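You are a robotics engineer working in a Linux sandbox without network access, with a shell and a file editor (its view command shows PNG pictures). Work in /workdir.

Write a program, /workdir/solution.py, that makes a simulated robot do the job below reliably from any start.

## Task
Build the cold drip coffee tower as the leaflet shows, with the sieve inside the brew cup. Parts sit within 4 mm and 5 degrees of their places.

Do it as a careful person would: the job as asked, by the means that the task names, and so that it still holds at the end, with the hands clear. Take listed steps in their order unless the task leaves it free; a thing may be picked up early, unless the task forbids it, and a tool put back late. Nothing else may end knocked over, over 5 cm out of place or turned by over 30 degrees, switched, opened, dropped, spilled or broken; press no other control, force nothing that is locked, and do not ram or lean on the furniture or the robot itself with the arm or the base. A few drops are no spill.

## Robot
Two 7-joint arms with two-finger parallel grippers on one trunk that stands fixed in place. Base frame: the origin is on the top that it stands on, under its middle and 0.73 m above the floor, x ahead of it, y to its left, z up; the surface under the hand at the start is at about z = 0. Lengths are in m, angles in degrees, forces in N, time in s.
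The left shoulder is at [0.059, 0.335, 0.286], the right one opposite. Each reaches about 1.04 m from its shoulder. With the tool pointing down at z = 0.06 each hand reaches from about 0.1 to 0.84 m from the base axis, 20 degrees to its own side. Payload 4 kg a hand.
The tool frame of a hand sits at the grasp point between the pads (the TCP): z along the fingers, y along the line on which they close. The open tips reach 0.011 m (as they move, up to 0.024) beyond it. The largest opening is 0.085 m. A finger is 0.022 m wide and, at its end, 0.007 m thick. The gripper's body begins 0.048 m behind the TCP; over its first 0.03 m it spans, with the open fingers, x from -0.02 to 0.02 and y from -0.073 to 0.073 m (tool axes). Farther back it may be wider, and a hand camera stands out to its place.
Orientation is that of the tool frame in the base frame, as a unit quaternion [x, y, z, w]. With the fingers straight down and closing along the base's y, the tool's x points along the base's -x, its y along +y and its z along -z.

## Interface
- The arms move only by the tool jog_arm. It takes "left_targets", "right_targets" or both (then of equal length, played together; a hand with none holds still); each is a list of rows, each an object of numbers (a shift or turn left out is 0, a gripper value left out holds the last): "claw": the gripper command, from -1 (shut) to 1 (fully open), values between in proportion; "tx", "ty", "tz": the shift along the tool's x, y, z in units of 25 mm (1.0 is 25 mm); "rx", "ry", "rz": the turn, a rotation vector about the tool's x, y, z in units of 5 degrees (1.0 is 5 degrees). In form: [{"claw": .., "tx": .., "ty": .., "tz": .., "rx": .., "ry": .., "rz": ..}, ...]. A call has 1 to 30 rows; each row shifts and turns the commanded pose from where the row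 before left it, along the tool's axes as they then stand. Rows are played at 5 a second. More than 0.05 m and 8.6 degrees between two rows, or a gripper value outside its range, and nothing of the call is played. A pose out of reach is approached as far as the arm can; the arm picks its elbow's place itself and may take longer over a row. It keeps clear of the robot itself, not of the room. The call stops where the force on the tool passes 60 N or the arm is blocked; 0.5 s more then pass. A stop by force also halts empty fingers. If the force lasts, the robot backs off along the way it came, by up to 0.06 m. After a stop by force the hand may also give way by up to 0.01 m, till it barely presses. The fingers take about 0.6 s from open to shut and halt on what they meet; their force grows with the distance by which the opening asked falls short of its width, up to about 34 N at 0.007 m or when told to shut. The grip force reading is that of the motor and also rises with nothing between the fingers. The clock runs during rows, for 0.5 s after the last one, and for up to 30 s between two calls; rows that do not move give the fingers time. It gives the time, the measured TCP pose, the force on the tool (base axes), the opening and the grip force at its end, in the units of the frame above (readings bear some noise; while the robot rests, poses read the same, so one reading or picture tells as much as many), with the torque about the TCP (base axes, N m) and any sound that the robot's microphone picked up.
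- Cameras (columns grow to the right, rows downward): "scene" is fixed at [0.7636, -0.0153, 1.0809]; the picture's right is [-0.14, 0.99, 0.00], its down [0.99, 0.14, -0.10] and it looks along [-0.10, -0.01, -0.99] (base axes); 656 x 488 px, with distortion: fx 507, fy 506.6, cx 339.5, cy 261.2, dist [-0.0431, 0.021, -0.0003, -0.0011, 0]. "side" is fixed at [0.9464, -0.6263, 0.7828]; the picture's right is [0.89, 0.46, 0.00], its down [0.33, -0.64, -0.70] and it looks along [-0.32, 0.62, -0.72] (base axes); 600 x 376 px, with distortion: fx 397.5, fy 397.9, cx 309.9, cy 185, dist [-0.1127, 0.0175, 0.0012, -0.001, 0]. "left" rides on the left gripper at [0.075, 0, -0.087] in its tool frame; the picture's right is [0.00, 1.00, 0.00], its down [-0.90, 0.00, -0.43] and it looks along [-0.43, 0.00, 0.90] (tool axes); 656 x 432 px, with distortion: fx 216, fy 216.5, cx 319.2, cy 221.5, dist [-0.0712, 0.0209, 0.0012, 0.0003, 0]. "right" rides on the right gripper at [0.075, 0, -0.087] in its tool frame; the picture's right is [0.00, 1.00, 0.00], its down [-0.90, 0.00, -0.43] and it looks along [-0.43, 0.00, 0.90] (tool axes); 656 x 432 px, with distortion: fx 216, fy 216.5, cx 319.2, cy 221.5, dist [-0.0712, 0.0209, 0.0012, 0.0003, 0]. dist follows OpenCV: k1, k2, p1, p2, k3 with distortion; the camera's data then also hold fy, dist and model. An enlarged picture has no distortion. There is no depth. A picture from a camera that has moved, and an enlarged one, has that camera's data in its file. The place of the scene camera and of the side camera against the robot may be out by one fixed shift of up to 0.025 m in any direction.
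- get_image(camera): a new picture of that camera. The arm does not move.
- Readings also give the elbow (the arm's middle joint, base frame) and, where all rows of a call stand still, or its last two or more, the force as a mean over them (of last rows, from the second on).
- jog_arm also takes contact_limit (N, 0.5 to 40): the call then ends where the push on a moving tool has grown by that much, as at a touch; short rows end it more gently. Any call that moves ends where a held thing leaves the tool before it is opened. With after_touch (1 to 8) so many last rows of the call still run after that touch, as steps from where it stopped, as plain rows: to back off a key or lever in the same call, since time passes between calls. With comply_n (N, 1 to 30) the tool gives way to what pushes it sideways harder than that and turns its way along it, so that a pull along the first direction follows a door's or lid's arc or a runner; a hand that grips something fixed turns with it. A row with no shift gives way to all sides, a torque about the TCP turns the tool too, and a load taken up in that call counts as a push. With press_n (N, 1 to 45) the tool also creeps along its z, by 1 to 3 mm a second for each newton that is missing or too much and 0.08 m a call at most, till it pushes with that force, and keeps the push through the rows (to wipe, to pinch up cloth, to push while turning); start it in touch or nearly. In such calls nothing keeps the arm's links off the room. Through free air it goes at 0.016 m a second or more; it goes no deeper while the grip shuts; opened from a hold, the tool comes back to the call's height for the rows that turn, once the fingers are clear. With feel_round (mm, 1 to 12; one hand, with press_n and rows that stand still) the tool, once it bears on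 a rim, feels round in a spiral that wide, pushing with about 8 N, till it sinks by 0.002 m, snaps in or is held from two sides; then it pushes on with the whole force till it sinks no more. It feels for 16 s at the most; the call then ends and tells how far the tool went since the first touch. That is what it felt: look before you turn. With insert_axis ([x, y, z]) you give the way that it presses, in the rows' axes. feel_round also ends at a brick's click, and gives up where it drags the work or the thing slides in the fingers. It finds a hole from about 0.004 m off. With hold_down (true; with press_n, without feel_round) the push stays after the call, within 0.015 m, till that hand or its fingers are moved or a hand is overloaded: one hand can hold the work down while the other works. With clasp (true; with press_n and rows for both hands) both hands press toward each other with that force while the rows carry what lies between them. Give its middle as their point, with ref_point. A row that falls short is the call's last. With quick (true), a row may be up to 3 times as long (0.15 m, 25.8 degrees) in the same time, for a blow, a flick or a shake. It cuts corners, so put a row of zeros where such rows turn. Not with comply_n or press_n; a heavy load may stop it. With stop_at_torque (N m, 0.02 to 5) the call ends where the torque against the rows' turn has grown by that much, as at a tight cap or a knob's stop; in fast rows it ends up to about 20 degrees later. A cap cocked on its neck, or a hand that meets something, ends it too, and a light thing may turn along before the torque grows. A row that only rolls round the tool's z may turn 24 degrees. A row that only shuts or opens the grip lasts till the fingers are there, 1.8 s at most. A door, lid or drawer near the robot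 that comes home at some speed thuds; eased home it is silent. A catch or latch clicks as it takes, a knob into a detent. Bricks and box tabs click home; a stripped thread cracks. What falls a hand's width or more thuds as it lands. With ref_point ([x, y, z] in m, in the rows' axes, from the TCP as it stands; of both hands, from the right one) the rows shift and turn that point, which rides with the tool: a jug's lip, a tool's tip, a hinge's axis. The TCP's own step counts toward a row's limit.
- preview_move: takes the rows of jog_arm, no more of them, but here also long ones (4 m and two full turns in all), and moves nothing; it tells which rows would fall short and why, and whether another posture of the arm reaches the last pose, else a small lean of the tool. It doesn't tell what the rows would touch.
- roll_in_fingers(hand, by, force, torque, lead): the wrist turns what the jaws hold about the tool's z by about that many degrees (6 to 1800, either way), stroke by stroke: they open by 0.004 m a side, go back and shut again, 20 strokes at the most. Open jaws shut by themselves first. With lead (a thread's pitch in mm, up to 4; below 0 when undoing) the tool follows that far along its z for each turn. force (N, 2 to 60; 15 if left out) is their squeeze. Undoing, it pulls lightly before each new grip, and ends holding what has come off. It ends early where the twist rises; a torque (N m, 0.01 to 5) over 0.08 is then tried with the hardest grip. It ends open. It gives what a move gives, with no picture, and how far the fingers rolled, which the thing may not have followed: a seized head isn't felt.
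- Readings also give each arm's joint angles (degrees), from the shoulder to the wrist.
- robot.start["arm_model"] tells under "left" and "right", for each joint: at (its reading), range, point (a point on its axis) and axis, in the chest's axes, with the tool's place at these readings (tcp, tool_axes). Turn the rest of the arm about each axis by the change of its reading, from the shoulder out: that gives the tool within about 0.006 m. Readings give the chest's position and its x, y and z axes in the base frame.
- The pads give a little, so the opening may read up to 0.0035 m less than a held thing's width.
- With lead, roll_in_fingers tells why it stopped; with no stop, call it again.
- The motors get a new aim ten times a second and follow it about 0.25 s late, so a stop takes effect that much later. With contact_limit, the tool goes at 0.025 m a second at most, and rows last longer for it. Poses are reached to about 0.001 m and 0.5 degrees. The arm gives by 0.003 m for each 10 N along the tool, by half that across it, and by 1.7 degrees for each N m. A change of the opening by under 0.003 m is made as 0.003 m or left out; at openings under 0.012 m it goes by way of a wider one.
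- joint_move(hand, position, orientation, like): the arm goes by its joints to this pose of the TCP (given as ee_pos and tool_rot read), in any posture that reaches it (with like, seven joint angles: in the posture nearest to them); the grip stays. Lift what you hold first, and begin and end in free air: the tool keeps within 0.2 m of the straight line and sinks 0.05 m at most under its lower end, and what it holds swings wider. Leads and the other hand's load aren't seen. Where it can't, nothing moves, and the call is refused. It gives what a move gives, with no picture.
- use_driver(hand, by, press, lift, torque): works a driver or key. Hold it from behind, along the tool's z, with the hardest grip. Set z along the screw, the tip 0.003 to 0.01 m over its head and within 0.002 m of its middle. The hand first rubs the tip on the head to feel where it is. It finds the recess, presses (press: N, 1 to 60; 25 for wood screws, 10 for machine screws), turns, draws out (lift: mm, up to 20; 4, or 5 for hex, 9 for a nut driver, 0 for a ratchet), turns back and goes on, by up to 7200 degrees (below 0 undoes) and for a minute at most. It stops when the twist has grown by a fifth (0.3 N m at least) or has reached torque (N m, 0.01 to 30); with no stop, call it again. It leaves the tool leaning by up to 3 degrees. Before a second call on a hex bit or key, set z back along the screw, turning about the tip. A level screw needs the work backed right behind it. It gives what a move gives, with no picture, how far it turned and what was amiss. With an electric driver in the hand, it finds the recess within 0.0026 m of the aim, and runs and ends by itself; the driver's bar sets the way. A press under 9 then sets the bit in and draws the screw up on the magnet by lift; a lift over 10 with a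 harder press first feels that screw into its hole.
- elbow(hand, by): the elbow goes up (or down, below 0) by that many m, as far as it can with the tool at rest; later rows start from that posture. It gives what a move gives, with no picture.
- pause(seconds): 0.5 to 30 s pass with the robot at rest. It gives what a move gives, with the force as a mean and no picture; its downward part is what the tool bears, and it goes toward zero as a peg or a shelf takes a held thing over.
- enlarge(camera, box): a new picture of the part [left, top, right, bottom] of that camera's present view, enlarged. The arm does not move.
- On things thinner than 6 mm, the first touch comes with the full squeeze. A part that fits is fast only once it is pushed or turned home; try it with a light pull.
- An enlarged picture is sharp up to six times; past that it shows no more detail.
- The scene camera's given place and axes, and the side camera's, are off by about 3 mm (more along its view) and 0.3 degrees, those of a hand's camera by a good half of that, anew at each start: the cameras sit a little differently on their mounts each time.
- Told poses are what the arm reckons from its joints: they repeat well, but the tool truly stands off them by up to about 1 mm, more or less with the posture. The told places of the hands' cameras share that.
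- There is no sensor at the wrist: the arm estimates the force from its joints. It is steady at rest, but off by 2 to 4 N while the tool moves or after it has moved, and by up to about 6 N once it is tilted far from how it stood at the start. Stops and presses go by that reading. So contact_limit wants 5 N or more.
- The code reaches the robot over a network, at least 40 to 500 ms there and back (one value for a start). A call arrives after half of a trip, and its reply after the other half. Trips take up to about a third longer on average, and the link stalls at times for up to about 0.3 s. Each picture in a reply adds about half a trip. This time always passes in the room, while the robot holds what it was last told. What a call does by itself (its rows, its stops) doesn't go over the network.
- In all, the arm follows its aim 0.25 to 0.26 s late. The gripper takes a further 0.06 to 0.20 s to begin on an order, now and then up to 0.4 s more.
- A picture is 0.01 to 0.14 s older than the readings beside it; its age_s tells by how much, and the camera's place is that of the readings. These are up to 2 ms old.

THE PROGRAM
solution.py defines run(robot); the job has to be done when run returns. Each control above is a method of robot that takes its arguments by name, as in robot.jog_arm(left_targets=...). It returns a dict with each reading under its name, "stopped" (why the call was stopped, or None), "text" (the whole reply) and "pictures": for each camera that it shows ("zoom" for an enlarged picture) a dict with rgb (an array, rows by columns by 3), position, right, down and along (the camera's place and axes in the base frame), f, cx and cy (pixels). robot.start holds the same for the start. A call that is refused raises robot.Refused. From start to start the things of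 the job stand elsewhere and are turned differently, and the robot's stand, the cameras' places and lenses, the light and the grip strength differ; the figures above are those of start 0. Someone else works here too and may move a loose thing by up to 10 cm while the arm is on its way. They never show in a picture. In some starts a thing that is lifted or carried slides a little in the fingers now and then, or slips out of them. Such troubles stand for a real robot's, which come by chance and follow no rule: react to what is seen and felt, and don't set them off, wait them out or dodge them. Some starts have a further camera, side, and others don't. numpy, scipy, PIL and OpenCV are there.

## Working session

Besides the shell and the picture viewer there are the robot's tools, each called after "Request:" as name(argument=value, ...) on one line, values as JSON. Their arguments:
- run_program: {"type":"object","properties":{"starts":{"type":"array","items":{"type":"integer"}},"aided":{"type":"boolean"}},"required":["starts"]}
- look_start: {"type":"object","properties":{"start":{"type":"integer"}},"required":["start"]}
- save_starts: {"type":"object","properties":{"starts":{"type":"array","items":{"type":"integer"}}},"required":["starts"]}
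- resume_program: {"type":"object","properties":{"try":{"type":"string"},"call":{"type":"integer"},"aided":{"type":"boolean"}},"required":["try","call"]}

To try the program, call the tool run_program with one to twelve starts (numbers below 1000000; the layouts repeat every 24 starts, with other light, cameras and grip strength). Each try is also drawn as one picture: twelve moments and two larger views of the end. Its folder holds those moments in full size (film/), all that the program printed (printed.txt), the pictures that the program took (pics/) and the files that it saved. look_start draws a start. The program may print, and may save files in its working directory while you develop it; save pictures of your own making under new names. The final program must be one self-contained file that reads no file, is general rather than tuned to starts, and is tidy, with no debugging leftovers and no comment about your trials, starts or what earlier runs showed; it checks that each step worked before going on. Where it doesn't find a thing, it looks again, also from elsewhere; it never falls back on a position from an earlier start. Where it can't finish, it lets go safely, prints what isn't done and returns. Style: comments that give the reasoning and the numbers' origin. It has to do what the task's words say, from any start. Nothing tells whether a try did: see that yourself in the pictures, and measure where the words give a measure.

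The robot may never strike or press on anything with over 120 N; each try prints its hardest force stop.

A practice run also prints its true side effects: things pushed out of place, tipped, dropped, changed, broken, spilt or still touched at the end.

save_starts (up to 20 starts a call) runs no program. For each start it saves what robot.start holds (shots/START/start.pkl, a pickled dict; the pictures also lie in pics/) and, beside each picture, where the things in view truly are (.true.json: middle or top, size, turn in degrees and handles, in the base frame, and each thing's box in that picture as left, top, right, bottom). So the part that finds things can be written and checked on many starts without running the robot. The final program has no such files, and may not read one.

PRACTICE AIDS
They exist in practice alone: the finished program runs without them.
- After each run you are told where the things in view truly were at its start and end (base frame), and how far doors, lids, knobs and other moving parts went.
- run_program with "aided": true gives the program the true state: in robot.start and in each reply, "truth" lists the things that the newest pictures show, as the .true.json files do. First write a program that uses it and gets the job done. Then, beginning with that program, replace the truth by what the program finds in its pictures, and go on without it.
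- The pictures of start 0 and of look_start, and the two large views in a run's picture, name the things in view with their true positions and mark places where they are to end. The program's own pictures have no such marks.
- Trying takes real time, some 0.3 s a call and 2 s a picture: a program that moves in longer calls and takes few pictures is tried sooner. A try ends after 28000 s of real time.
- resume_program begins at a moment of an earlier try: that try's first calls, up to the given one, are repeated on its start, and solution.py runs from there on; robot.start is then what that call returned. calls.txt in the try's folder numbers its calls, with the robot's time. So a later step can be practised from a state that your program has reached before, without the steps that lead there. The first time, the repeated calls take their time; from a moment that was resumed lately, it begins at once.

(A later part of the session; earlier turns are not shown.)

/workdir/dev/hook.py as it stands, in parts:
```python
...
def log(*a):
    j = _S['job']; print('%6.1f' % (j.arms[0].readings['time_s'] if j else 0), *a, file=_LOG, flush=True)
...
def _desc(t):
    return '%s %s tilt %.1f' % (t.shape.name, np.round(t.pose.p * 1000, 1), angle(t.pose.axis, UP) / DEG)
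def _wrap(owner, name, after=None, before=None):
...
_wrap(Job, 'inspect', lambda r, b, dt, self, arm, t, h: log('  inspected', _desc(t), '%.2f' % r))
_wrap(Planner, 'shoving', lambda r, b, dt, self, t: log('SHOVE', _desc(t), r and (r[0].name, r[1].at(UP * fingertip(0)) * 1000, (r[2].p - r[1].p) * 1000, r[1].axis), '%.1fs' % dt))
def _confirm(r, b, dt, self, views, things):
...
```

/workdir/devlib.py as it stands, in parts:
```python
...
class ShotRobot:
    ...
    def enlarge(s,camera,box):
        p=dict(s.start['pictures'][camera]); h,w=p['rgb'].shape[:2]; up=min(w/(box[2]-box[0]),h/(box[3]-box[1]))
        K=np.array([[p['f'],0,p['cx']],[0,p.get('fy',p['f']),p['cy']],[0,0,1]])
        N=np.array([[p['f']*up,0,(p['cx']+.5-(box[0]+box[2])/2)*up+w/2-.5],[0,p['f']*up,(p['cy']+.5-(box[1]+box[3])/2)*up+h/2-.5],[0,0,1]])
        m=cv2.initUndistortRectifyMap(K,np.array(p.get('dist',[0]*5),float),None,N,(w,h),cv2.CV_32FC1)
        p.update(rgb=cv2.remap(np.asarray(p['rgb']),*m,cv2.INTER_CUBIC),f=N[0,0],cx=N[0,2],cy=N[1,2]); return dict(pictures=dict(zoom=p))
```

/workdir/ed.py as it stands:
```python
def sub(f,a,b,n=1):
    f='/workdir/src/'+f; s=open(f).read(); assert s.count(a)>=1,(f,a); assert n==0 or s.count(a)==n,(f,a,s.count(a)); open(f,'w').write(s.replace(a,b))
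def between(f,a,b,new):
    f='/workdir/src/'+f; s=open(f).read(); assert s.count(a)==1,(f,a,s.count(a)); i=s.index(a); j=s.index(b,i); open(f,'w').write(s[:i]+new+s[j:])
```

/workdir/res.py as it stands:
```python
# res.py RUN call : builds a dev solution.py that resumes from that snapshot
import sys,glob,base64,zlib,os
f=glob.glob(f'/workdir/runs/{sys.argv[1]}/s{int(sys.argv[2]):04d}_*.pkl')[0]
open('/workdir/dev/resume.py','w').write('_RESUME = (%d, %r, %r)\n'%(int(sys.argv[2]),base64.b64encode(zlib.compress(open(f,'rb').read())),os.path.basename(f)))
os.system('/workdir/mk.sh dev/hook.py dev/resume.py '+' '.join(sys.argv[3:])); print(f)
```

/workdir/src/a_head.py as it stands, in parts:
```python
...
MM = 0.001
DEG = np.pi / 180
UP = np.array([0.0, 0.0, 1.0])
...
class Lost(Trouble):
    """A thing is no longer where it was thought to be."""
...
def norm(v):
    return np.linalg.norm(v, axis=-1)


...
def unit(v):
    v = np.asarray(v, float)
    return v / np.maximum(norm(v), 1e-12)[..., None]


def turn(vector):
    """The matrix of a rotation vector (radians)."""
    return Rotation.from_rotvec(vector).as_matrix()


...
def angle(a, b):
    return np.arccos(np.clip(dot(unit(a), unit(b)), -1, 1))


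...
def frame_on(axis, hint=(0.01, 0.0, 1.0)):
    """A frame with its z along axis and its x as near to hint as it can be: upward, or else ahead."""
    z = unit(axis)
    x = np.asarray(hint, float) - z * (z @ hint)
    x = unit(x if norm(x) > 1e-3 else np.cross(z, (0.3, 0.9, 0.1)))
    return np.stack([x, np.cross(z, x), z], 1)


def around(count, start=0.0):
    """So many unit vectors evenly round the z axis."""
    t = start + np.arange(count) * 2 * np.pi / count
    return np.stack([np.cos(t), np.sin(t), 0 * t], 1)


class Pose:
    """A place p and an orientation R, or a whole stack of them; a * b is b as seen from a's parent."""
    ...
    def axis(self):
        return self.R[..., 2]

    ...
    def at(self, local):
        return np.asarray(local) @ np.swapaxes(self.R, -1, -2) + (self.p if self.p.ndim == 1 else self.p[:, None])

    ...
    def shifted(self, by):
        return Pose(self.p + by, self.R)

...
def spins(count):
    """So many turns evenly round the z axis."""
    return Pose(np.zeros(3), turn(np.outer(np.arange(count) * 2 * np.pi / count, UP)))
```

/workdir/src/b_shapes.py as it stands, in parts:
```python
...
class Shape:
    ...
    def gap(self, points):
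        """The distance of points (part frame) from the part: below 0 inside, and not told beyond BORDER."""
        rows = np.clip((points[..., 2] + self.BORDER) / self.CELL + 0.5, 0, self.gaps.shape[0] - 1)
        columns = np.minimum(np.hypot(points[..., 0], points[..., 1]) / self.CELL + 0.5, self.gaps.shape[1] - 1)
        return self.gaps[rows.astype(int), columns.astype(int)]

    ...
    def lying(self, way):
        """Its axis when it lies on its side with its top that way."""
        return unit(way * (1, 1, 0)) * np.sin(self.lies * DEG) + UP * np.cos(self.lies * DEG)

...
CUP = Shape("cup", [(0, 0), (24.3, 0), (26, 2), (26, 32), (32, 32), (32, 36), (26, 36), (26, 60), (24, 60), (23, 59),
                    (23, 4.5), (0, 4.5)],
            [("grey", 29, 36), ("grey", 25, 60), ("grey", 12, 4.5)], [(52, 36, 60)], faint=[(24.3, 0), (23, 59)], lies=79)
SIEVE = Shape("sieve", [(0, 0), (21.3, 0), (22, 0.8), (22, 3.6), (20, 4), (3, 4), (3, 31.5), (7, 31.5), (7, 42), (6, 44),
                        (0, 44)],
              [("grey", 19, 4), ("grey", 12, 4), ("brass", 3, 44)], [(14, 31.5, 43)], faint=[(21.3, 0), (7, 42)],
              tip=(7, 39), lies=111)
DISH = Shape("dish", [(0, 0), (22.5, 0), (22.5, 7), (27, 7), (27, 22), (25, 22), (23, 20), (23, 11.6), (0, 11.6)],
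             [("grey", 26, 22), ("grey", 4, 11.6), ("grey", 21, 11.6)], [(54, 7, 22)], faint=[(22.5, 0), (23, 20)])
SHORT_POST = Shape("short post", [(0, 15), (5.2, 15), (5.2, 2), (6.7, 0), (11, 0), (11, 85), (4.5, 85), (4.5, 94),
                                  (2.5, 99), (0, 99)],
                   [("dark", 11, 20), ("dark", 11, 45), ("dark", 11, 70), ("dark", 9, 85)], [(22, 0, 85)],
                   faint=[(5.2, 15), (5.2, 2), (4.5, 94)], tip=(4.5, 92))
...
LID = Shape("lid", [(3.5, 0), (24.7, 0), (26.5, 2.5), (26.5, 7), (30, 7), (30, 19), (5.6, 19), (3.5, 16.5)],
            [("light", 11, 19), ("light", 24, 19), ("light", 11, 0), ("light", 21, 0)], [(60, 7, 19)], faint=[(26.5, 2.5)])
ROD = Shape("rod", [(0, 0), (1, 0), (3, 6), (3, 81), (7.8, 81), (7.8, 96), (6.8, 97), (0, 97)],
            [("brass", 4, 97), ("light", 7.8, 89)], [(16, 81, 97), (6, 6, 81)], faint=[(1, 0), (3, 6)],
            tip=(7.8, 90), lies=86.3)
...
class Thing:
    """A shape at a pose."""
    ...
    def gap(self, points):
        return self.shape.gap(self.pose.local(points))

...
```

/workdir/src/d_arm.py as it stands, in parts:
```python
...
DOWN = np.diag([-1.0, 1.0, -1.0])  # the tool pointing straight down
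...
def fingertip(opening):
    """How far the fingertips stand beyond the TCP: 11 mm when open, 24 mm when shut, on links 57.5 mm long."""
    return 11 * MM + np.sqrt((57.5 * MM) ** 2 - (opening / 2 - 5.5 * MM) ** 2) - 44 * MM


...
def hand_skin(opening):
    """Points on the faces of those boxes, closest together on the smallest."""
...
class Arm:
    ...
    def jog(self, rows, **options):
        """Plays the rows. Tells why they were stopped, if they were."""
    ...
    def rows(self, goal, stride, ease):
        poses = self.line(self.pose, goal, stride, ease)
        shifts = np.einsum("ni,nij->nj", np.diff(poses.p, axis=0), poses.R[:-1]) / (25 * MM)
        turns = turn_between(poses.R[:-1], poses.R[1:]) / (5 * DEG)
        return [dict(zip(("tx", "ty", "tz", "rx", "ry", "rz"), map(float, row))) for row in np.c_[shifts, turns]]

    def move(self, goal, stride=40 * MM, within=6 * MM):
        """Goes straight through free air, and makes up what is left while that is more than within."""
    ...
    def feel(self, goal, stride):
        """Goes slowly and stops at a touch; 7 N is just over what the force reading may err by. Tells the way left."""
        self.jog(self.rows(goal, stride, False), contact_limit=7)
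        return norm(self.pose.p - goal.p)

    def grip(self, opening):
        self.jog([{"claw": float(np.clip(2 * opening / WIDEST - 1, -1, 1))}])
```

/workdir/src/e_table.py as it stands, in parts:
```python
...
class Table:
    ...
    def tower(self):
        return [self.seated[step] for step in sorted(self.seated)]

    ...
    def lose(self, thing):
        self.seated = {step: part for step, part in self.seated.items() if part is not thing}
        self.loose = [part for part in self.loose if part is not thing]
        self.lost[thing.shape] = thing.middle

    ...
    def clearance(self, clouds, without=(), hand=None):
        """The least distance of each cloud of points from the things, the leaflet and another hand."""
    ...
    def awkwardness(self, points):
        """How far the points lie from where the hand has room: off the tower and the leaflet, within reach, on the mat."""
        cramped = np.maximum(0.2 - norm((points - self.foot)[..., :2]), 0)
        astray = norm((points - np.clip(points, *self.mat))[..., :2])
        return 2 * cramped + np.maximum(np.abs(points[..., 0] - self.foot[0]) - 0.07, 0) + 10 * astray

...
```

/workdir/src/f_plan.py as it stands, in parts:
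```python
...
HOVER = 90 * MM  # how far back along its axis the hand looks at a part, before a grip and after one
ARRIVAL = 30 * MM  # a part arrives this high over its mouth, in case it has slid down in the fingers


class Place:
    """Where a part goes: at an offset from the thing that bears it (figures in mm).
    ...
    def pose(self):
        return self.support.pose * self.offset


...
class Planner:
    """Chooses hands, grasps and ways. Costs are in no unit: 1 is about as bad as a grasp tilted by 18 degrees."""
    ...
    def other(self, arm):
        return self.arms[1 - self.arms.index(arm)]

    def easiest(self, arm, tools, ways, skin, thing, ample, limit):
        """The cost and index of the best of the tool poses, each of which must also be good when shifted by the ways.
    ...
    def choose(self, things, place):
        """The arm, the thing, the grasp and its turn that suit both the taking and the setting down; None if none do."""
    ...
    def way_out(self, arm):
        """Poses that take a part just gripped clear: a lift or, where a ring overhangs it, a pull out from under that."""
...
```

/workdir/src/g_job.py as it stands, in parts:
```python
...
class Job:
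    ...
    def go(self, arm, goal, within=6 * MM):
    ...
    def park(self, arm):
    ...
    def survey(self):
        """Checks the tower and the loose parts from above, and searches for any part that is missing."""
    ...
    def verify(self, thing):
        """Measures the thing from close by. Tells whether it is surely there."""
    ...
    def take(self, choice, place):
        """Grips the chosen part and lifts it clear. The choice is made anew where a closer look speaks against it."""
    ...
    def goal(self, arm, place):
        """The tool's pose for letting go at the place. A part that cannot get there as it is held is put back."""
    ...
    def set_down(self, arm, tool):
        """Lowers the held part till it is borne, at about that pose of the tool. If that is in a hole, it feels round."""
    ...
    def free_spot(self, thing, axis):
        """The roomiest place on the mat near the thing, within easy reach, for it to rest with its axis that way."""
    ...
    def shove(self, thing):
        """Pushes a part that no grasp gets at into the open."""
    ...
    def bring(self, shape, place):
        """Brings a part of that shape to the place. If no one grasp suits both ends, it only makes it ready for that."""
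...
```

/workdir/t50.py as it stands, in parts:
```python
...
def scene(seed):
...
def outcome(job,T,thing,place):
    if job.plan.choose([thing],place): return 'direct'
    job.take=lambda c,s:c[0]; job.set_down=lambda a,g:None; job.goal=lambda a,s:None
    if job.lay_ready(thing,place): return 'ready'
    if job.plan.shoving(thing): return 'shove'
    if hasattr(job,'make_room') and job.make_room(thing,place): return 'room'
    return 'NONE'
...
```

```bash
cd /workdir; cat > e1.py <<'EOF'
from ed import *
between('f_plan.py','    def shoving(self, thing):','    def way_out(self, arm):','''    def pushes(self, thing):
        """Each push on the thing that gets it farther into the open: its cost, the points pushed, its heading and length."""
        table, skin, z = self.table, thing.skin, thing.shape.skin[:, 2]
        headings = frame_on(UP, thing.pose.axis) @ spins(24).R
        # A lying part only goes straight when it is pushed along its axis or square to it. Else the end pushed swings round.
        portions = [(skin, headings, 0)] if thing.upright else [
            (skin, headings[::6], 0), (skin[z < 25 * MM], headings, 3), (skin[z > thing.shape.height - 20 * MM], headings, 3)]
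        for points, headings, extra in portions:
            for heading, length in itertools.product(headings, np.array((25, 45, 70, 100, 130)) * MM):
                push, middle = heading[:, 0] * length, points.mean(0)
                path = np.linspace(push / 8, push, 8)[:, None] + points
                room = table.clearance(path, [thing])
                # The part may graze the base or a fixture, which turns it aside, but nothing that could be pushed along.
                if room.min() > -8 * MM and table.clearance(path, [thing, table.tower[0], *table.fixtures]).min() > 0:
                    cramped = max(30 * MM - room[-1], 0) - min(room.min(), 0)
                    yield extra + 40 * table.awkwardness(middle + push) + 100 * cramped, points, heading, length

    def shoving(self, thing):
        """The arm, and two poses between which its shut fingers push the thing into the open; None if there is no way."""
        table, skin, best, limit = self.table, hand_skin(0), None, np.inf
        tips = skin[skin[:, 2] > fingertip(0) - MM]
        leans = turn(np.concatenate([lean * DEG * around(12) for lean in (10, 25, 40, 55)]))
        for cost, points, heading, length in sorted(self.pushes(thing), key=lambda push: push[0]):
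            way, R = heading[:, 0], (leans[:, None] @ heading @ spins(4).R @ DOWN).reshape(-1, 3, 3)
            rear = points[points @ way < np.min(points @ way) + 4 * MM]
            if cost >= limit or rear[:, 2].max() < table.level + 6 * MM:  # the fingers would ride over it
                continue
            tools = Pose(rear.mean(0) - way * 16 * MM - R[..., 2] * fingertip(0), R)
            tools = tools.shifted(np.outer(table.level + 1.6 * MM - tools.at(tips)[..., 2].min(1), UP))
            tools = tools[thing.gap(tools.at(skin)).min(1) > 2 * MM]
            ways = [share * length * way - back * tools.axis for share in (0, 0.5, 1) for back in (0, HOVER)]
            for arm in self.arms if len(tools.p) else ():
                effort, index = self.easiest(arm, tools, ways, skin, thing, 10 * MM, limit - cost)
                if index is not None:
                    limit, best = cost + effort, (arm, tools[index], tools[index].shifted(length * way))
        return best

''')
EOF
python e1.py; cat > t52.py <<'EOF'
from t50 import *
seeds=[int(s) for s in open('none.txt').read().split()]
for seed in seeds[int(sys.argv[1])::2]:
    job,T,thing,place,run,step=scene(seed); t=time.time(); r=job.plan.shoving(thing)
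    if r:
        tip=r[1].at(UP*fingertip(0)); push=r[2].p-r[1].p; out=unit((tip-T.foot)*(1,1,0))
        print(seed,thing.shape.name,'OK len %.0f outward %.0f -> %.0f'%(norm(push)*1e3,norm((tip-T.foot)[:2])*1e3,norm((tip+push-T.foot)[:2])*1e3),'%.0fs'%(time.time()-t),flush=True)
    else: print(seed,thing.shape.name,'NONE',flush=True)
EOF
export OMP_NUM_THREADS=1 OPENBLAS_NUM_THREADS=1; (python t52.py 0 > /tmp/a.txt 2>&1 &); python t52.py 1 > /tmp/b.txt 2>&1; sleep 15; cat /tmp/a.txt /tmp/b.txt | sort -k2,2 -s
```

```text
58 dish NONE
418 dish NONE
498 dish OK len 25 outward 122 -> 112 1s
644 dish OK len 25 outward 122 -> 111 2s
946 dish OK len 25 outward 102 -> 103 1s
434 lid OK len 45 outward 120 -> 110 2s
501 lid OK len 25 outward 124 -> 115 2s
883 lid OK len 25 outward 122 -> 113 2s
942 lid OK len 70 outward 123 -> 110 2s
950 lid OK len 45 outward 119 -> 110 2s
45 lid OK len 25 outward 138 -> 124 3s
954 lid OK len 25 outward 132 -> 119 2s
478 long post OK len 100 outward 97 -> 175 2s
978 long post OK len 130 outward 96 -> 182 0s
987 long post OK len 25 outward 116 -> 123 2s
1021 long post OK len 25 outward 171 -> 155 2s
551 long post OK len 130 outward 104 -> 174 1s
7 rod OK len 100 outward 97 -> 197 1s
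55 rod OK len 100 outward 166 -> 196 0s
183 rod OK len 25 outward 109 -> 96 3s
371 rod OK len 100 outward 122 -> 200 1s
399 rod OK len 100 outward 95 -> 117 3s
414 rod OK len 130 outward 172 -> 177 0s
461 rod OK len 100 outward 162 -> 202 0s
492 rod OK len 25 outward 102 -> 103 4s
550 rod OK len 25 outward 123 -> 114 3s
571 rod OK len 25 outward 129 -> 146 2s
579 rod OK len 100 outward 136 -> 203 1s
703 rod OK len 130 outward 188 -> 229 1s
714 rod OK len 100 outward 203 -> 147 1s
739 rod OK len 70 outward 100 -> 109 2s
751 rod OK len 130 outward 168 -> 202 0s
797 rod OK len 70 outward 152 -> 189 0s
834 rod OK len 45 outward 144 -> 188 2s
857 rod NONE
368 rod OK len 25 outward 140 -> 129 4s
489 rod OK len 100 outward 94 -> 182 1s
513 rod OK len 130 outward 224 -> 188 0s
542 rod NONE
575 rod OK len 70 outward 195 -> 147 2s
744 rod OK len 130 outward 92 -> 163 1s
878 rod OK len 130 outward 146 -> 146 0s
886 rod OK len 25 outward 131 -> 156 3s
994 rod OK len 130 outward 103 -> 128 3s
1017 rod OK len 45 outward 190 -> 153 1s
308 short post OK len 100 outward 96 -> 159 3s
351 short post OK len 70 outward 193 -> 182 1s
534 short post OK len 45 outward 150 -> 182 1s
380 short post OK len 25 outward 186 -> 167 1s
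402 short post OK len 25 outward 97 -> 92 2s
437 short post NONE
731 short post NONE
982 short post NONE
956 sieve OK len 130 outward 132 -> 143 1s
1005 sieve OK len 25 outward 106 -> 118 3s
303 sieve OK len 25 outward 128 -> 121 3s
332 sieve OK len 25 outward 145 -> 134 4s
475 sieve OK len 45 outward 92 -> 103 3s
708 sieve OK len 45 outward 119 -> 127 1s
762 sieve OK len 25 outward 117 -> 117 2s
813 sieve OK len 25 outward 133 -> 115 3s
836 sieve OK len 25 outward 115 -> 104 4s
968 sieve OK len 25 outward 103 -> 102 2s
```

```bash
cd /workdir; cp old/src_037/f_plan.py src/f_plan.py; cat > e1.py <<'EOF'
from ed import *
between('f_plan.py','    def shoving(self, thing):','    def way_out(self, arm):','''    def slides(self, thing):
        """Each straight slide that the thing has room for, as its cost and its shift, the one most into the open first."""
        table, found = self.table, []
        # A lying part only goes straight along its axis or square to it.
        ways = around(24 if thing.upright else 4) @ frame_on(UP, thing.pose.axis).T
        for shift in np.concatenate([ways * length * MM for length in (40, 70, 100, 130)]):
            # The part may graze the base or a fixture, which turns it aside, but nothing that could be pushed along.
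            path = np.linspace(shift / 8, shift, 8)[:, None] + thing.skin
            room = table.clearance(path, [thing])
            if room.min() > -8 * MM and table.clearance(path, [thing, table.tower[0], *table.fixtures]).min() > 0:
                cramped = max(30 * MM - room[-1], 0) - min(room.min(), 0)
                found.append((40 * table.awkwardness(thing.middle + shift) + 100 * cramped, shift))
        return sorted(found, key=lambda slide: slide[0])

    def behind(self, thing, way):
        """Poses of the shut fingers just over the mat, from which they push the thing that way."""
        skin, R = hand_skin(0), LEANS @ frame_on(UP, way) @ DOWN
        rear = thing.skin[thing.skin @ way < np.min(thing.skin @ way) + 4 * MM]
        tools = Pose(rear.mean(0) - way * 16 * MM - R[..., 2] * fingertip(0), R)
        tools = tools.shifted(np.outer(self.table.level + 1.6 * MM - tools.at(skin)[..., 2].min(1), UP))
        high = rear[:, 2].max() > self.table.level + 7 * MM  # else the fingers would ride over it
        return tools[(thing.gap(tools.at(skin)).min(1) > 2 * MM) & high]

    def on_top(self, thing, way):
        """Poses of the shut fingers with their lowest edge on the thing, from which they drag it that way."""
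        skin, R = hand_skin(0), LEANS @ frame_on(UP, way) @ DOWN
        heights = skin @ R[:, 2].T
        edge = np.array([skin[column < column.min() + 2 * MM].mean(0) for column in heights.T])
        if thing.upright:
            spots = thing.middle + thing.shape.radius / 2 * around(6)
        else:  # across its axis it would only roll out from under them
            along = [z for _, z0, z1 in thing.shape.grips for z in np.arange(z0 + 7 * MM, z1 - 4 * MM, 15 * MM)]
            spots = thing.pose.at(np.outer(along if abs(way @ thing.pose.axis) > 0.5 else [], UP))
        plumb = spots[:, None] + np.outer(np.arange(40, -20, -0.5) * MM, UP)
        spots = plumb[np.arange(len(spots)), np.argmax(thing.gap(plumb) <= 0, 1)]
        tools = Pose((spots[:, None] - np.einsum("nij,nj->ni", R, edge)).reshape(-1, 3), np.tile(R, (len(spots), 1, 1)))
        return tools[thing.gap(tools.at(skin)).min(1) > -2 * MM]

    def shoving(self, thing):
        """The arm, the pose and the shift with which shut fingers get the thing into the open, and whether they drag it."""
        best, limit = None, np.inf
        for (cost, shift), drags in itertools.product(self.slides(thing), (False, True)):
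            cost += 2 * drags + self.whim * self.random.random()  # a push is the surer of the two
            if cost < limit and len((tools := (self.on_top if drags else self.behind)(thing, unit(shift))).p):
                ways = [share * shift - back * tools.axis for share in (0, 0.5, 1) for back in (0, HOVER)]
                for arm in self.arms:
                    effort, index = self.easiest(arm, tools, ways, hand_skin(0), thing, 10 * MM, limit - cost)
                    if index is not None:
                        limit, best = cost + effort, (arm, tools[index], shift, drags)
        return best

''')
sub('f_plan.py','''in case it has slid down in the fingers
''','''in case it has slid down in the fingers
# The ways to stand the shut fingers for a push: leaning to any side, and turned in quarters.
LEANS = np.concatenate([turn(lean * DEG * around(12)) @ spin for lean in (10, 25, 40, 55) for spin in spins(4).R])
''')
sub('f_plan.py','skin, R = hand_skin(0), LEANS @ frame_on(UP, way) @ DOWN','skin, R = hand_skin(0), frame_on(UP, way) @ LEANS @ DOWN',2)
EOF
python e1.py; cat > t52.py <<'EOF'
from t50 import *
seeds=[int(s) for s in open('none.txt').read().split()]
for seed in seeds[int(sys.argv[1])::2]:
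    job,T,thing,place,run,step=scene(seed); t=time.time(); r=job.plan.shoving(thing); dt=time.time()-t
    if r:
        a=norm((thing.middle-T.foot)[:2]); thing.pose=thing.pose.shifted(r[2]); b=norm((thing.middle-T.foot)[:2]); o=outcome(job,T,thing,place)
        print(seed,thing.shape.name.replace(' ','_'),'drag' if r[3] else 'push','then',o,'len %.0f out %.0f -> %.0f lean %.0f'%(norm(r[2])*1e3,a*1e3,b*1e3,angle(r[1].axis,-UP)/DEG),'%.0fs'%dt,flush=True)
    else: print(seed,thing.shape.name.replace(' ','_'),'NONE','then','-',len(job.plan.slides(thing)),flush=True)
EOF
export OMP_NUM_THREADS=1 OPENBLAS_NUM_THREADS=1; (python t52.py 0 > /tmp/a.txt 2>&1 &); python t52.py 1 > /tmp/b.txt 2>&1; sleep 40; cat /tmp/a.txt /tmp/b.txt | awk '{print $2,$3,$5}' | sort | uniq -c; cat /tmp/a.txt /tmp/b.txt | grep -v 'then direct\|then ready' | sort -k2,2 -s
```

```text
      4 dish NONE -
      1 dish drag direct
      7 lid drag direct
      3 long_post drag direct
      2 long_post drag ready
      6 rod drag direct
      9 rod drag ready
      4 rod drag shove
      5 rod push direct
      3 rod push ready
      1 rod push shove
      4 short_post NONE -
      1 short_post drag direct
      2 short_post drag ready
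      1 short_post drag shove
      3 sieve NONE -
      1 sieve drag shove
      2 sieve push NONE
      4 sieve push shove
58 dish NONE then - 11
418 dish NONE then - 15
498 dish NONE then - 20
644 dish NONE then - 23
371 rod push then shove len 130 out 152 -> 118 lean 55 0s
579 rod drag then shove len 70 out 115 -> 172 lean 40 1s
513 rod drag then shove len 40 out 194 -> 222 lean 25 4s
878 rod drag then shove len 100 out 116 -> 200 lean 40 0s
886 rod drag then shove len 40 out 123 -> 159 lean 40 1s
308 short_post drag then shove len 70 out 106 -> 117 lean 40 0s
402 short_post NONE then - 5
437 short_post NONE then - 0
731 short_post NONE then - 0
982 short_post NONE then - 0
956 sieve drag then shove len 40 out 111 -> 145 lean 40 0s
1005 sieve push then shove len 40 out 109 -> 102 lean 55 2s
303 sieve NONE then - 0
332 sieve push then shove len 40 out 113 -> 108 lean 55 1s
475 sieve push then shove len 40 out 95 -> 130 lean 55 0s
708 sieve NONE then - 5
762 sieve NONE then - 5
813 sieve push then NONE len 40 out 123 -> 107 lean 55 0s
836 sieve push then shove len 130 out 91 -> 181 lean 55 0s
968 sieve push then NONE len 40 out 106 -> 123 lean 25 0s
```

```bash
cd /workdir; cat > e1.py <<'EOF'
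from ed import *
between('g_job.py','    def shove(self, thing):','    def bring(self, shape, place):','''    def shove(self, thing):
        """Pushes or drags a part that no grasp gets at into the open."""
        plan = self.plan.shoving(thing)
        if plan:
            arm, start, shift, drags = plan
            self.park(self.plan.other(arm))
            arm.grip(0)
            self.go(arm, start.shifted(-start.axis * HOVER))
            arm.move(start.shifted(-start.axis * 40 * MM), 15 * MM, 1 * MM)
            if drags:
                arm.feel(start.shifted(UP * 4 * MM), 4 * MM)
                arm.feel(start.shifted(-UP * 3 * MM), MM)
                arm.jog(arm.rows(arm.pose.shifted(shift), 4 * MM, True))
            elif arm.feel(start, 4 * MM) < 3 * MM:
                arm.feel(start.shifted(shift), 4 * MM)
            arm.move(arm.pose.shifted(-arm.pose.axis * HOVER), 10 * MM)
            raise Lost(thing, "had to be moved into the open")

''')
EOF
python e1.py
python - <<'EOF'
s=open('/workdir/dev/hook.py').read()
a=s.index("_wrap(Planner, 'shoving'"); b=s.index("\n",a)
s=s[:a]+"_wrap(Planner, 'shoving', lambda r, b, dt, self, t: log('SHOVE', _desc(t), r and (r[0].name, r[1].at(UP * fingertip(0)) * 1000, r[2] * 1000, r[1].axis, r[1].R[:, 1], 'drag' * r[3]), '%.1fs' % dt))"+s[b:]
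open('/workdir/dev/hook.py','w').write(s)
EOF
cat > dev/drag.py <<'EOF'
def _where(job, name):
    r = job.scene.robot.enlarge(camera='scene', box=[0, 0, 656, 488]); tr = r['truth']; tr = tr['things'] if isinstance(tr, dict) else tr
    return [(np.round(np.array(t['centre']) * 1000), t.get('tilt')) for t in tr if name in t['name'] and t['centre'][2] < 0.06]
_wrap(Arm, 'jog', lambda r, b, dt, self, rows, **k: _S.get('f') and log('      jog', len(rows), self.pose.at(UP * fingertip(0)) * 1000, np.array(self.readings[self.name + '_ft_force']), r))
def dev(job, robot):
    T = job.table; job.survey()
    Planner.behind = lambda self, thing, way: Pose(np.zeros((0, 3)))
    slides = Planner.slides; Planner.slides = lambda self, t: [s for s in slides(self, t) if 0.06 < norm(s[1]) < 0.08]
    on_top = Planner.on_top
    def leaning(self, t, w):
        tools = on_top(self, t, w); out = unit((t.middle - T.foot) * (1, 1, 0))
        return tools[tools.axis @ out < -0.5]
    Planner.on_top = leaning
    for shape, name in ((LID, 'lid'), (DISH, 'dish'), (ROD, 'rod'), (SHORT_POST, 'short'), (SIEVE, 'sieve')):
        try:
            thing = next(t for t in T.loose if t.shape is shape)
            if shape not in (LID, DISH):
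                for way in around(8)[[4, 3, 5, 2, 6, 1, 7, 0]]:
                    spot = job.free_spot(thing, shape.lying(way)); choice = spot and job.plan.choose([thing], spot)
                    if choice: break
                arm = job.take(choice, spot); job.set_down(arm, job.goal(arm, spot))
            job.verify(thing)
            for a in job.arms: job.park(a)
            log('BEFORE', name, _where(job, name)); _S['f'] = True
            try: job.shove(thing)
            except Lost: pass
            _S['f'] = False
            for a in job.arms: job.park(a)
            log('AFTER', name, _where(job, name)); T.lose(thing); job.survey()
        except Trouble as t: log('FAILED', name, t)
EOF
python res.py 037_start249 336 dev/drag.py
```

```text
/workdir/runs/037_start249/s0336_step6.pkl
```

Request:
resume_program(try="037_start249", call=336, aided=true)

```text
start 249: the program ran to its end; ended at 857 s after 114 calls; force stops 0; side effects: none; picture: runs/044_start249/film.png
truly, at the start (base frame, m): long post middle [0.695, -0.275, 0.085], turned 90.0 degrees; short post middle [0.695, 0.225, 0.058], turned 90.0 degrees; long post middle [0.695, -0.335, 0.085], turned 90.0 degrees; short post middle [0.695, 0.285, 0.058], turned 90.0 degrees; long post middle [0.695, -0.395, 0.085], turned 90.0 degrees; short post middle [0.695, 0.345, 0.058], turned 90.0 degrees; wooden ring middle [0.525, -0.345, 0.023], turned 90.0 degrees; wooden ring middle [0.525, 0.295, 0.023], turned 90.0 degrees; small carafe middle [0.493, -0.178, 0.049], turned 178.0 degrees; steel brew cup middle [0.59, -0.19, 0.038], turned 90.0 degrees; coffee sieve middle [0.692, -0.199, 0.03], turned 132.0 degrees; white drip dish middle [0.623, 0.147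, 0.019], turned 175.0 degrees; blue water reservoir middle [0.546, 0.122, 0.06], turned 7.0 degrees; reservoir lid middle [0.702, -0.057, 0.018], turned -141.0 degrees; brass valve rod middle [0.704, 0.026, 0.057], turned 90.0 degrees; coffee tower leaflet middle [0.268, -0.199, 0.133], turned 97.0 degrees
truly, at the end (base frame, m): long post middle [0.58, 0.027, 0.09], turned 120.0 degrees; short post middle [0.695, 0.225, 0.058], turned 90.0 degrees; long post middle [0.58, -0.077, 0.09], turned 142.0 degrees; short post middle [0.695, 0.285, 0.058], turned 90.0 degrees; long post middle [0.49, -0.025, 0.09], turned 128.0 degrees; short post middle [0.634, 0.361, 0.019], turned -89.0 degrees; wooden ring middle [0.525, -0.345, 0.023], turned 90.0 degrees; wooden ring middle [0.55, -0.025, 0.148], turned -30.0 degrees; small carafe middle [0.55, -0.025, 0.069], turned -167.0 degrees; steel brew cup middle [0.55, -0.025, 0.15], turned 105.0 degrees; coffee sieve middle [0.692, -0.199, 0.03], turned 132.0 degrees; white drip dish middle [0.622, 0.161, 0.019], turned 178.0 degrees; blue water reservoir middle [0.48, 0.14, 0.061], turned 7.0 degrees; reservoir lid middle [0.702, -0.057, 0.018], turned -141.0 degrees; brass valve rod middle [0.704, 0.026, 0.057], turned 90.0 degrees; tower base middle [0.55, -0.025, 0.021], turned 90.0 degrees
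Traceback (most recent call last):
  File "solution.py", line 2195, in run
    dev(job, robot)
    ~~~^^^^^^^^^^^^
  File "solution.py", line 2230, in dev
    arm = job.take(choice, spot); job.set_down(arm, job.goal(arm, spot))
  File "solution.py", line 1725, in take
    arm, thing, grasp, spin = choice
    ^^^^^^^^^^^^^^^^^^^^^^^
TypeError: cannot unpack non-iterable NoneType object
```

```bash
cd /workdir; grep -E 'BEFORE|AFTER|FAILED|SHOVE|jog |feel|TROUBLE' runs/044_start249/log.txt | cut -c1-190
```

```text
 605.8 BEFORE lid [(array([702., -57.,  18.]), 0)]
 605.8 SHOVE lid [702.1 -56.6   9. ] tilt 0.2 None 1.4s
 605.8 AFTER lid [(array([702., -57.,  18.]), 0)]
 645.4 BEFORE dish [(array([623., 147.,  19.]), 0)]
 645.4 SHOVE dish [623.4 146.2  10. ] tilt 0.5 ('left', array([647.88,  63.91,  37.55]), array([ 4.6 , 69.85,  0.  ]), array([ 0.36, -0.73, -0.57]), array([-0.23, -0.67,  0.71]), 'drag') 0.3
 647.9       jog 1 [418.78 520.27 314.44] [ 2.6 -0.8  1.6] None
 651.7       jog 15 [617.46 131.08  89.84] [-2.7 -2.9 -0.8] None
 655.8       jog 8 [633.63  93.14  60.77] [-1.2 -0.4 -0.2] None
 658.6       jog 10 [647.68  63.06  41.38] [-1.7 -0.5 -0.9] None
 658.6   feel left left 0.8 F [-1.7 -0.5 -0.9] j [-10  58 -20 101 -95  33  96] 
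 660.8       jog 7 [646.98  63.86  34.58] [-0.7 -0.8  0.9] None
 660.8   feel left left 0.8 F [-0.7 -0.8  0.9] j [-10  59 -19 101 -96  33  97] 
 665.8       jog 21 [651.51 134.8   35.95] [ 0.6 -2.7  1.8] None
 669.2       jog 13 [618.88 200.06  87.28] [ 0.1 -3.3 -1. ] None
 669.2 TROUBLE the dish had to be moved into the open
 672.8 AFTER dish [(array([622., 161.,  19.]), 0)]
 734.4 TROUBLE there is no way to take the rod
 734.4 FAILED rod there is no way to take the rod
 769.4   feel left left 1.5 F [-3.5 -2.7 -0.1] j [-32  67   0  89 -90  74 -25] 
 792.3   feel left left 1.2 F [-0.6 -1.6  4.7] j [ -2  44  11 102 -41  27  44] 
 809.7 BEFORE short [(array([695., 225.,  58.]), 0), (array([695., 285.,  58.]), 0), (array([634., 361.,  19.]), 90)]
 809.7 SHOVE short post [683.5 361.6  19.2] tilt 90.0 ('left', array([646.59, 352.12,  34.69]), array([-70.  ,  -0.75,   0.  ]), array([ 0.01, -0.64, -0.77]), array([ 0.01, -0.77,  0.64]), '
 811.6       jog 1 [420.46 520.97 315.24] [ 1.2 -1.2  1.4] None
 814.8       jog 12 [646.15 410.44 103.81] [-1.6 -1.4 -1. ] None
 817.3       jog 8 [646.61 377.68  65.38] [-2.1 -0.3  1.8] None
 820.0       jog 10 [646.41 352.04  37.81] [-1.2 -1.6  0.5] None
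 820.0   feel left left 0.9 F [-1.2 -1.6  0.5] j [-22  63   1  63 -39  76  39] 
 822.2       jog 7 [646.35 352.47  32.48] [-1.5 -2.2  2. ] None
 822.2   feel left left 0.9 F [-1.5 -2.2  2. ] j [-22  64   1  63 -39  75  40] 
 827.3       jog 21 [577.85 351.87  32.58] [ 0.  -2.6  1.4] None
 830.7       jog 13 [577.25 410.27 101.28] [-0.3 -2.5 -2.7] None
 830.7 TROUBLE the short post had to be moved into the open
 833.8 AFTER short [(array([695., 225.,  58.]), 0), (array([695., 285.,  58.]), 0), (array([634., 361.,  19.]), 90)]
```

```bash
cd /workdir; python - <<'EOF'
from ed import *
sub('g_job.py','arm.feel(start.shifted(-UP * 3 * MM), MM)','arm.feel(start.shifted(-UP * 9 * MM), MM)')
s=open('dev/drag.py').read()
s=s.replace("return tools[tools.axis @ out < -0.5]","return tools[tools.axis[:, 2] > -0.85]")
s=s.replace("""                    if choice: break
                arm = job.take(choice, spot); job.set_down(arm, job.goal(arm, spot))
""","""                    if choice: break
                if shape is SHORT_POST:
                    arm = job.take(choice, spot); job.set_down(arm, job.goal(arm, spot))
                else:  # let it fall over
                    thing0 = thing.pose; spot = job.free_spot(Thing(CUP, Pose((0.52, -0.2, T.level))), UP); spot.support.pose = spot.support.pose.shifted(UP * 0.004)
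                    spot.support.pose = Pose(spot.support.pose.p + UP * 0.01, turn((0, (-25 if shape is ROD else -55) * DEG, 0)))
                    arm = job.take(job.plan.choose([thing], spot), spot); job.set_down(arm, job.goal(arm, spot)); T.lose(thing); job.survey()
                    thing = next(t for t in T.loose if t.shape is shape)
""").replace("except Trouble as t: log('FAILED', name, t)","except Exception as t: log('FAILED', name, repr(t))")
open('dev/drag.py','w').write(s)
EOF
python res.py 037_start249 336 dev/drag.py
```

```text
/workdir/runs/037_start249/s0336_step6.pkl
```

Request:
resume_program(try="037_start249", call=336, aided=true)

```text
start 249: the program ran to its end; ended at 1164 s after 233 calls; force stops 0; side effects: none; picture: runs/045_start249/film.png
truly, at the start (base frame, m): long post middle [0.695, -0.275, 0.085], turned 90.0 degrees; short post middle [0.695, 0.225, 0.058], turned 90.0 degrees; long post middle [0.695, -0.335, 0.085], turned 90.0 degrees; short post middle [0.695, 0.285, 0.058], turned 90.0 degrees; long post middle [0.695, -0.395, 0.085], turned 90.0 degrees; short post middle [0.695, 0.345, 0.058], turned 90.0 degrees; wooden ring middle [0.525, -0.345, 0.023], turned 90.0 degrees; wooden ring middle [0.525, 0.295, 0.023], turned 90.0 degrees; small carafe middle [0.493, -0.178, 0.049], turned 178.0 degrees; steel brew cup middle [0.59, -0.19, 0.038], turned 90.0 degrees; coffee sieve middle [0.692, -0.199, 0.03], turned 132.0 degrees; white drip dish middle [0.623, 0.147, 0.019], turned 175.0 degrees; blue water reservoir middle [0.546, 0.122, 0.06], turned 7.0 degrees; reservoir lid middle [0.702, -0.057, 0.018], turned -141.0 degrees; brass valve rod middle [0.704, 0.026, 0.057],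 turned 90.0 degrees; coffee tower leaflet middle [0.268, -0.199, 0.133], turned 97.0 degrees
truly, at the end (base frame, m): long post middle [0.58, 0.027, 0.09], turned 120.0 degrees; short post middle [0.695, 0.225, 0.058], turned 90.0 degrees; long post middle [0.58, -0.077, 0.09], turned 142.0 degrees; short post middle [0.695, 0.285, 0.058], turned 90.0 degrees; long post middle [0.49, -0.025, 0.09], turned 128.0 degrees; short post middle [0.626, 0.184, 0.019], turned -89.0 degrees; wooden ring middle [0.525, -0.345, 0.023], turned 90.0 degrees; wooden ring middle [0.55, -0.025, 0.148], turned -30.0 degrees; small carafe middle [0.55, -0.025, 0.069], turned -167.0 degrees; steel brew cup middle [0.55, -0.025, 0.15], turned 105.0 degrees; coffee sieve middle [0.593, -0.219, 0.03], turned 46.0 degrees; white drip dish middle [0.59, 0.088, 0.019], turned 176.0 degrees; blue water reservoir middle [0.479, 0.14, 0.061], turned 8.0 degrees; reservoir lid middle [0.702, -0.057, 0.018], turned -141.0 degrees; brass valve rod middle [0.444, -0.245, 0.011], turned -75.0 degrees; green counter mat middle [0.585, -0.025, 0.019], turned 90.0 degrees
```

```bash
cd /workdir; grep -E 'BEFORE|AFTER|FAILED|SHOVE|jog |TROUBLE' runs/045_start249/log.txt | grep -v 'jog 1 \|had to be' | cut -c1-220
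```

```text
 605.9 BEFORE lid [(array([702., -57.,  18.]), 0)]
 605.9 SHOVE lid [702.2 -57.    9.7] tilt 0.6 ('right', array([723.32, -50.  ,  35.67]), array([ 16.4 , -68.05,   0.  ]), array([ 0.18,  0.62, -0.77]), array([ 0.29, -0.78, -0.56]), 'drag') 0.4s
 612.4       jog 16 [ 707.69 -107.07  104.18] [-1.5  0.1 -0.6] None
 614.8       jog 8 [716.51 -73.6   66.74] [-0.1  0.4 -1.1] None
 616.0       jog 2 [717.27 -75.    66.95] [ 0.6  1.6 -1.5] None
 617.2       jog 2 [715.28 -75.1   66.62] [-1.5  0.6 -1.5] None
 620.8       jog 10 [723.16 -49.71  38.79] [ 0.3  0.2 -2.2] None
 624.4       jog 13 [723.46 -50.41  32.79] [-1.4  0.8 -2.4] stopped in row 13 (right hand): the force on the tool changed by as much as was asked; the commanded pose now lies on the row's line, as far along as the tool g
 629.5       jog 21 [ 739.82 -118.31   32.11] [-1.4  0.9 -1.5] None
 633.1       jog 13 [ 723.42 -173.81  101.91] [-1.1 -0.6 -1.7] None
 637.8 AFTER lid [(array([702., -57.,  18.]), 0)]
 675.0 BEFORE dish [(array([623., 147.,  19.]), 0)]
 675.0 SHOVE dish [623.5 146.2   9.5] tilt 0.5 ('left', array([617.58, 148.58,  28.91]), array([-65.5 ,  24.69,   0.  ]), array([ 0.1 , -0.63, -0.77]), array([ 0.92, -0.24,  0.32]), 'drag') 0.2s
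 681.9       jog 18 [608.88 206.38  97.19] [-1.4 -0.7  0.6] None
 684.3       jog 8 [613.31 173.9   59.27] [-1.  -0.2  0.5] None
 687.2       jog 10 [618.1  148.12  32.51] [-0.5 -1.7  1. ] None
 690.6       jog 13 [616.18 149.18  20.69] [-0.2 -2.5  1.3] None
 695.6       jog 21 [551.18 173.48  21.09] [-0.6 -2.  -0.1] None
 699.0       jog 13 [541.38 230.48  89.79] [ 0.2 -3.6 -1. ] None
 703.4 AFTER dish [(array([590.,  88.,  19.]), 0)]
 821.5 BEFORE rod [(array([ 444., -245.,   11.]), 90)]
 821.5 SHOVE rod [ 492.  -232.4   10.7] tilt 89.6 None 0.0s
 821.5 AFTER rod [(array([ 444., -245.,   11.]), 90)]
 924.5 BEFORE short [(array([695., 225.,  58.]), 0), (array([695., 285.,  58.]), 0), (array([626., 184.,  19.]), 90)]
 924.5 SHOVE short post [675.9 184.9  19.2] tilt 90.0 ('left', array([628.29, 175.48,  38.09]), array([-69.99,  -1.29,   0.  ]), array([ 0.33, -0.55, -0.77]), array([0.94, 0.12, 0.32]), 'drag') 0.2s
 931.4       jog 20 [597.12 225.23 105.96] [-0.4 -2.   0.5] None
 933.9       jog 8 [614.68 197.69  68.57] [-1.6 -1.9  1. ] None
 936.7       jog 10 [629.19 175.57  42.66] [-0.5 -1.5  1. ] None
 940.0       jog 14 [628.69 175.17  36.66] [-0.8 -3.   1.3] stopped in row 12 (left hand): the force on the tool changed by as much as was asked; the commanded pose now lies on the row's line, as far along as the tool go
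 944.9       jog 21 [559.1  174.19  36.45] [ 0.2 -2.5  0.8] None
 948.4       jog 13 [529.   223.33 105.42] [-0.3 -2.6 -0.9] None
 953.2 AFTER short [(array([695., 225.,  58.]), 0), (array([695., 285.,  58.]), 0), (array([626., 184.,  19.]), 90)]
1112.5 BEFORE sieve [(array([ 593., -219.,   30.]), 0)]
1112.5 SHOVE sieve [ 592.9 -219.6    8.7] tilt 0.3 ('right', array([ 592.48, -359.84,   36.28]), array([ 29.65, -63.41,   0.  ]), array([-0.07, -0.82, -0.57]), array([ 0.89,  0.21, -0.41]), 'drag') 0.3s
1118.8       jog 17 [ 600.08 -286.26  187.98] [ 0.  -0.7 -0.8] None
1121.0       jog 7 [ 597.92 -286.71   88.44] [-0.1  0.2 -1.3] None
1123.4       jog 8 [ 595.52 -327.61   58.94] [-0.1  0.2 -1.5] None
1126.2       jog 10 [ 592.46 -359.58   40.41] [-0.5  0.9 -1.2] None
1129.4       jog 14 [ 593.14 -358.93   36.17] [-0.5 -0.4  1.4] stopped in row 12 (right hand): the force on the tool changed by as much as was asked; the commanded pose now lies on the row's line, as far along as the too
1134.4       jog 21 [ 622.29 -423.31   33.83] [-1.4 -1.  -1.4] None
1137.8       jog 13 [ 628.49 -349.71   85.63] [ 0.2 -1.9 -4.1] None
1143.3 AFTER sieve [(array([ 593., -219.,   30.]), 0)]
```

```bash
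cd /workdir; ls runs | tail -3; grep -n "def on_top" -A16 src/f_plan.py; grep -n "def shove" -A20 src/g_job.py; cat dev/drag.py
```

```text
043_start288
044_start249
045_start249
156:    def on_top(self, thing, way):
157-        """Poses of the shut fingers with their lowest edge on the thing, from which they drag it that way."""
158-        skin, R = hand_skin(0), frame_on(UP, way) @ LEANS @ DOWN
159-        heights = skin @ R[:, 2].T
160-        edge = np.array([skin[column < column.min() + 2 * MM].mean(0) for column in heights.T])
161-        if thing.upright:
162-            spots = thing.middle + thing.shape.radius / 2 * around(6)
163-        else:  # across its axis it would only roll out from under them
164-            along = [z for _, z0, z1 in thing.shape.grips for z in np.arange(z0 + 7 * MM, z1 - 4 * MM, 15 * MM)]
165-            spots = thing.pose.at(np.outer(along if abs(way @ thing.pose.axis) > 0.5 else [], UP))
166-        plumb = spots[:, None] + np.outer(np.arange(40, -20, -0.5) * MM, UP)
167-        spots = plumb[np.arange(len(spots)), np.argmax(thing.gap(plumb) <= 0, 1)]
168-        tools = Pose((spots[:, None] - np.einsum("nij,nj->ni", R, edge)).reshape(-1, 3), np.tile(R, (len(spots), 1, 1)))
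169-        return tools[thing.gap(tools.at(skin)).min(1) > -2 * MM]
170-
171-    def shoving(self, thing):
172-        """The arm, the pose and the shift with which shut fingers get the thing into the open, and whether they drag it."""
486:    def shove(self, thing):
487-        """Pushes or drags a part that no grasp gets at into the open."""
488-        plan = self.plan.shoving(thing)
489-        if plan:
490-            arm, start, shift, drags = plan
491-            self.park(self.plan.other(arm))
492-            arm.grip(0)
493-            self.go(arm, start.shifted(-start.axis * HOVER))
494-            arm.move(start.shifted(-start.axis * 40 * MM), 15 * MM, 1 * MM)
495-            if drags:
496-                arm.feel(start.shifted(UP * 4 * MM), 4 * MM)
497-                arm.feel(start.shifted(-UP * 9 * MM), MM)
498-                arm.jog(arm.rows(arm.pose.shifted(shift), 4 * MM, True))
499-            elif arm.feel(start, 4 * MM) < 3 * MM:
500-                arm.feel(start.shifted(shift), 4 * MM)
501-            arm.move(arm.pose.shifted(-arm.pose.axis * HOVER), 10 * MM)
502-            raise Lost(thing, "had to be moved into the open")
503-
504-    def bring(self, shape, place):
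505-        """Brings a part of that shape to the place. If no one grasp suits both ends, it only makes it ready for that."""
506-        arm = self.holder()
def _where(job, name):
    r = job.scene.robot.enlarge(camera='scene', box=[0, 0, 656, 488]); tr = r['truth']; tr = tr['things'] if isinstance(tr, dict) else tr
    return [(np.round(np.array(t['centre']) * 1000), t.get('tilt')) for t in tr if name in t['name'] and t['centre'][2] < 0.06]
_wrap(Arm, 'jog', lambda r, b, dt, self, rows, **k: _S.get('f') and log('      jog', len(rows), self.pose.at(UP * fingertip(0)) * 1000, np.array(self.readings[self.name + '_ft_force']), r))
def dev(job, robot):
    T = job.table; job.survey()
    Planner.behind = lambda self, thing, way: Pose(np.zeros((0, 3)))
    slides = Planner.slides; Planner.slides = lambda self, t: [s for s in slides(self, t) if 0.06 < norm(s[1]) < 0.08]
    on_top = Planner.on_top
    def leaning(self, t, w):
        tools = on_top(self, t, w); out = unit((t.middle - T.foot) * (1, 1, 0))
        return tools[tools.axis[:, 2] > -0.85]
    Planner.on_top = leaning
    for shape, name in ((LID, 'lid'), (DISH, 'dish'), (ROD, 'rod'), (SHORT_POST, 'short'), (SIEVE, 'sieve')):
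        try:
            thing = next(t for t in T.loose if t.shape is shape)
            if shape not in (LID, DISH):
                for way in around(8)[[4, 3, 5, 2, 6, 1, 7, 0]]:
                    spot = job.free_spot(thing, shape.lying(way)); choice = spot and job.plan.choose([thing], spot)
                    if choice: break
                if shape is SHORT_POST:
                    arm = job.take(choice, spot); job.set_down(arm, job.goal(arm, spot))
                else:  # let it fall over
                    thing0 = thing.pose; spot = job.free_spot(Thing(CUP, Pose((0.52, -0.2, T.level))), UP); spot.support.pose = spot.support.pose.shifted(UP * 0.004)
                    spot.support.pose = Pose(spot.support.pose.p + UP * 0.01, turn((0, (-25 if shape is ROD else -55) * DEG, 0)))
                    arm = job.take(job.plan.choose([thing], spot), spot); job.set_down(arm, job.goal(arm, spot)); T.lose(thing); job.survey()
                    thing = next(t for t in T.loose if t.shape is shape)
            job.verify(thing)
            for a in job.arms: job.park(a)
            log('BEFORE', name, _where(job, name)); _S['f'] = True
            try: job.shove(thing)
            except Lost: pass
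            _S['f'] = False
            for a in job.arms: job.park(a)
            log('AFTER', name, _where(job, name)); T.lose(thing); job.survey()
        except Exception as t: log('FAILED', name, repr(t))
```

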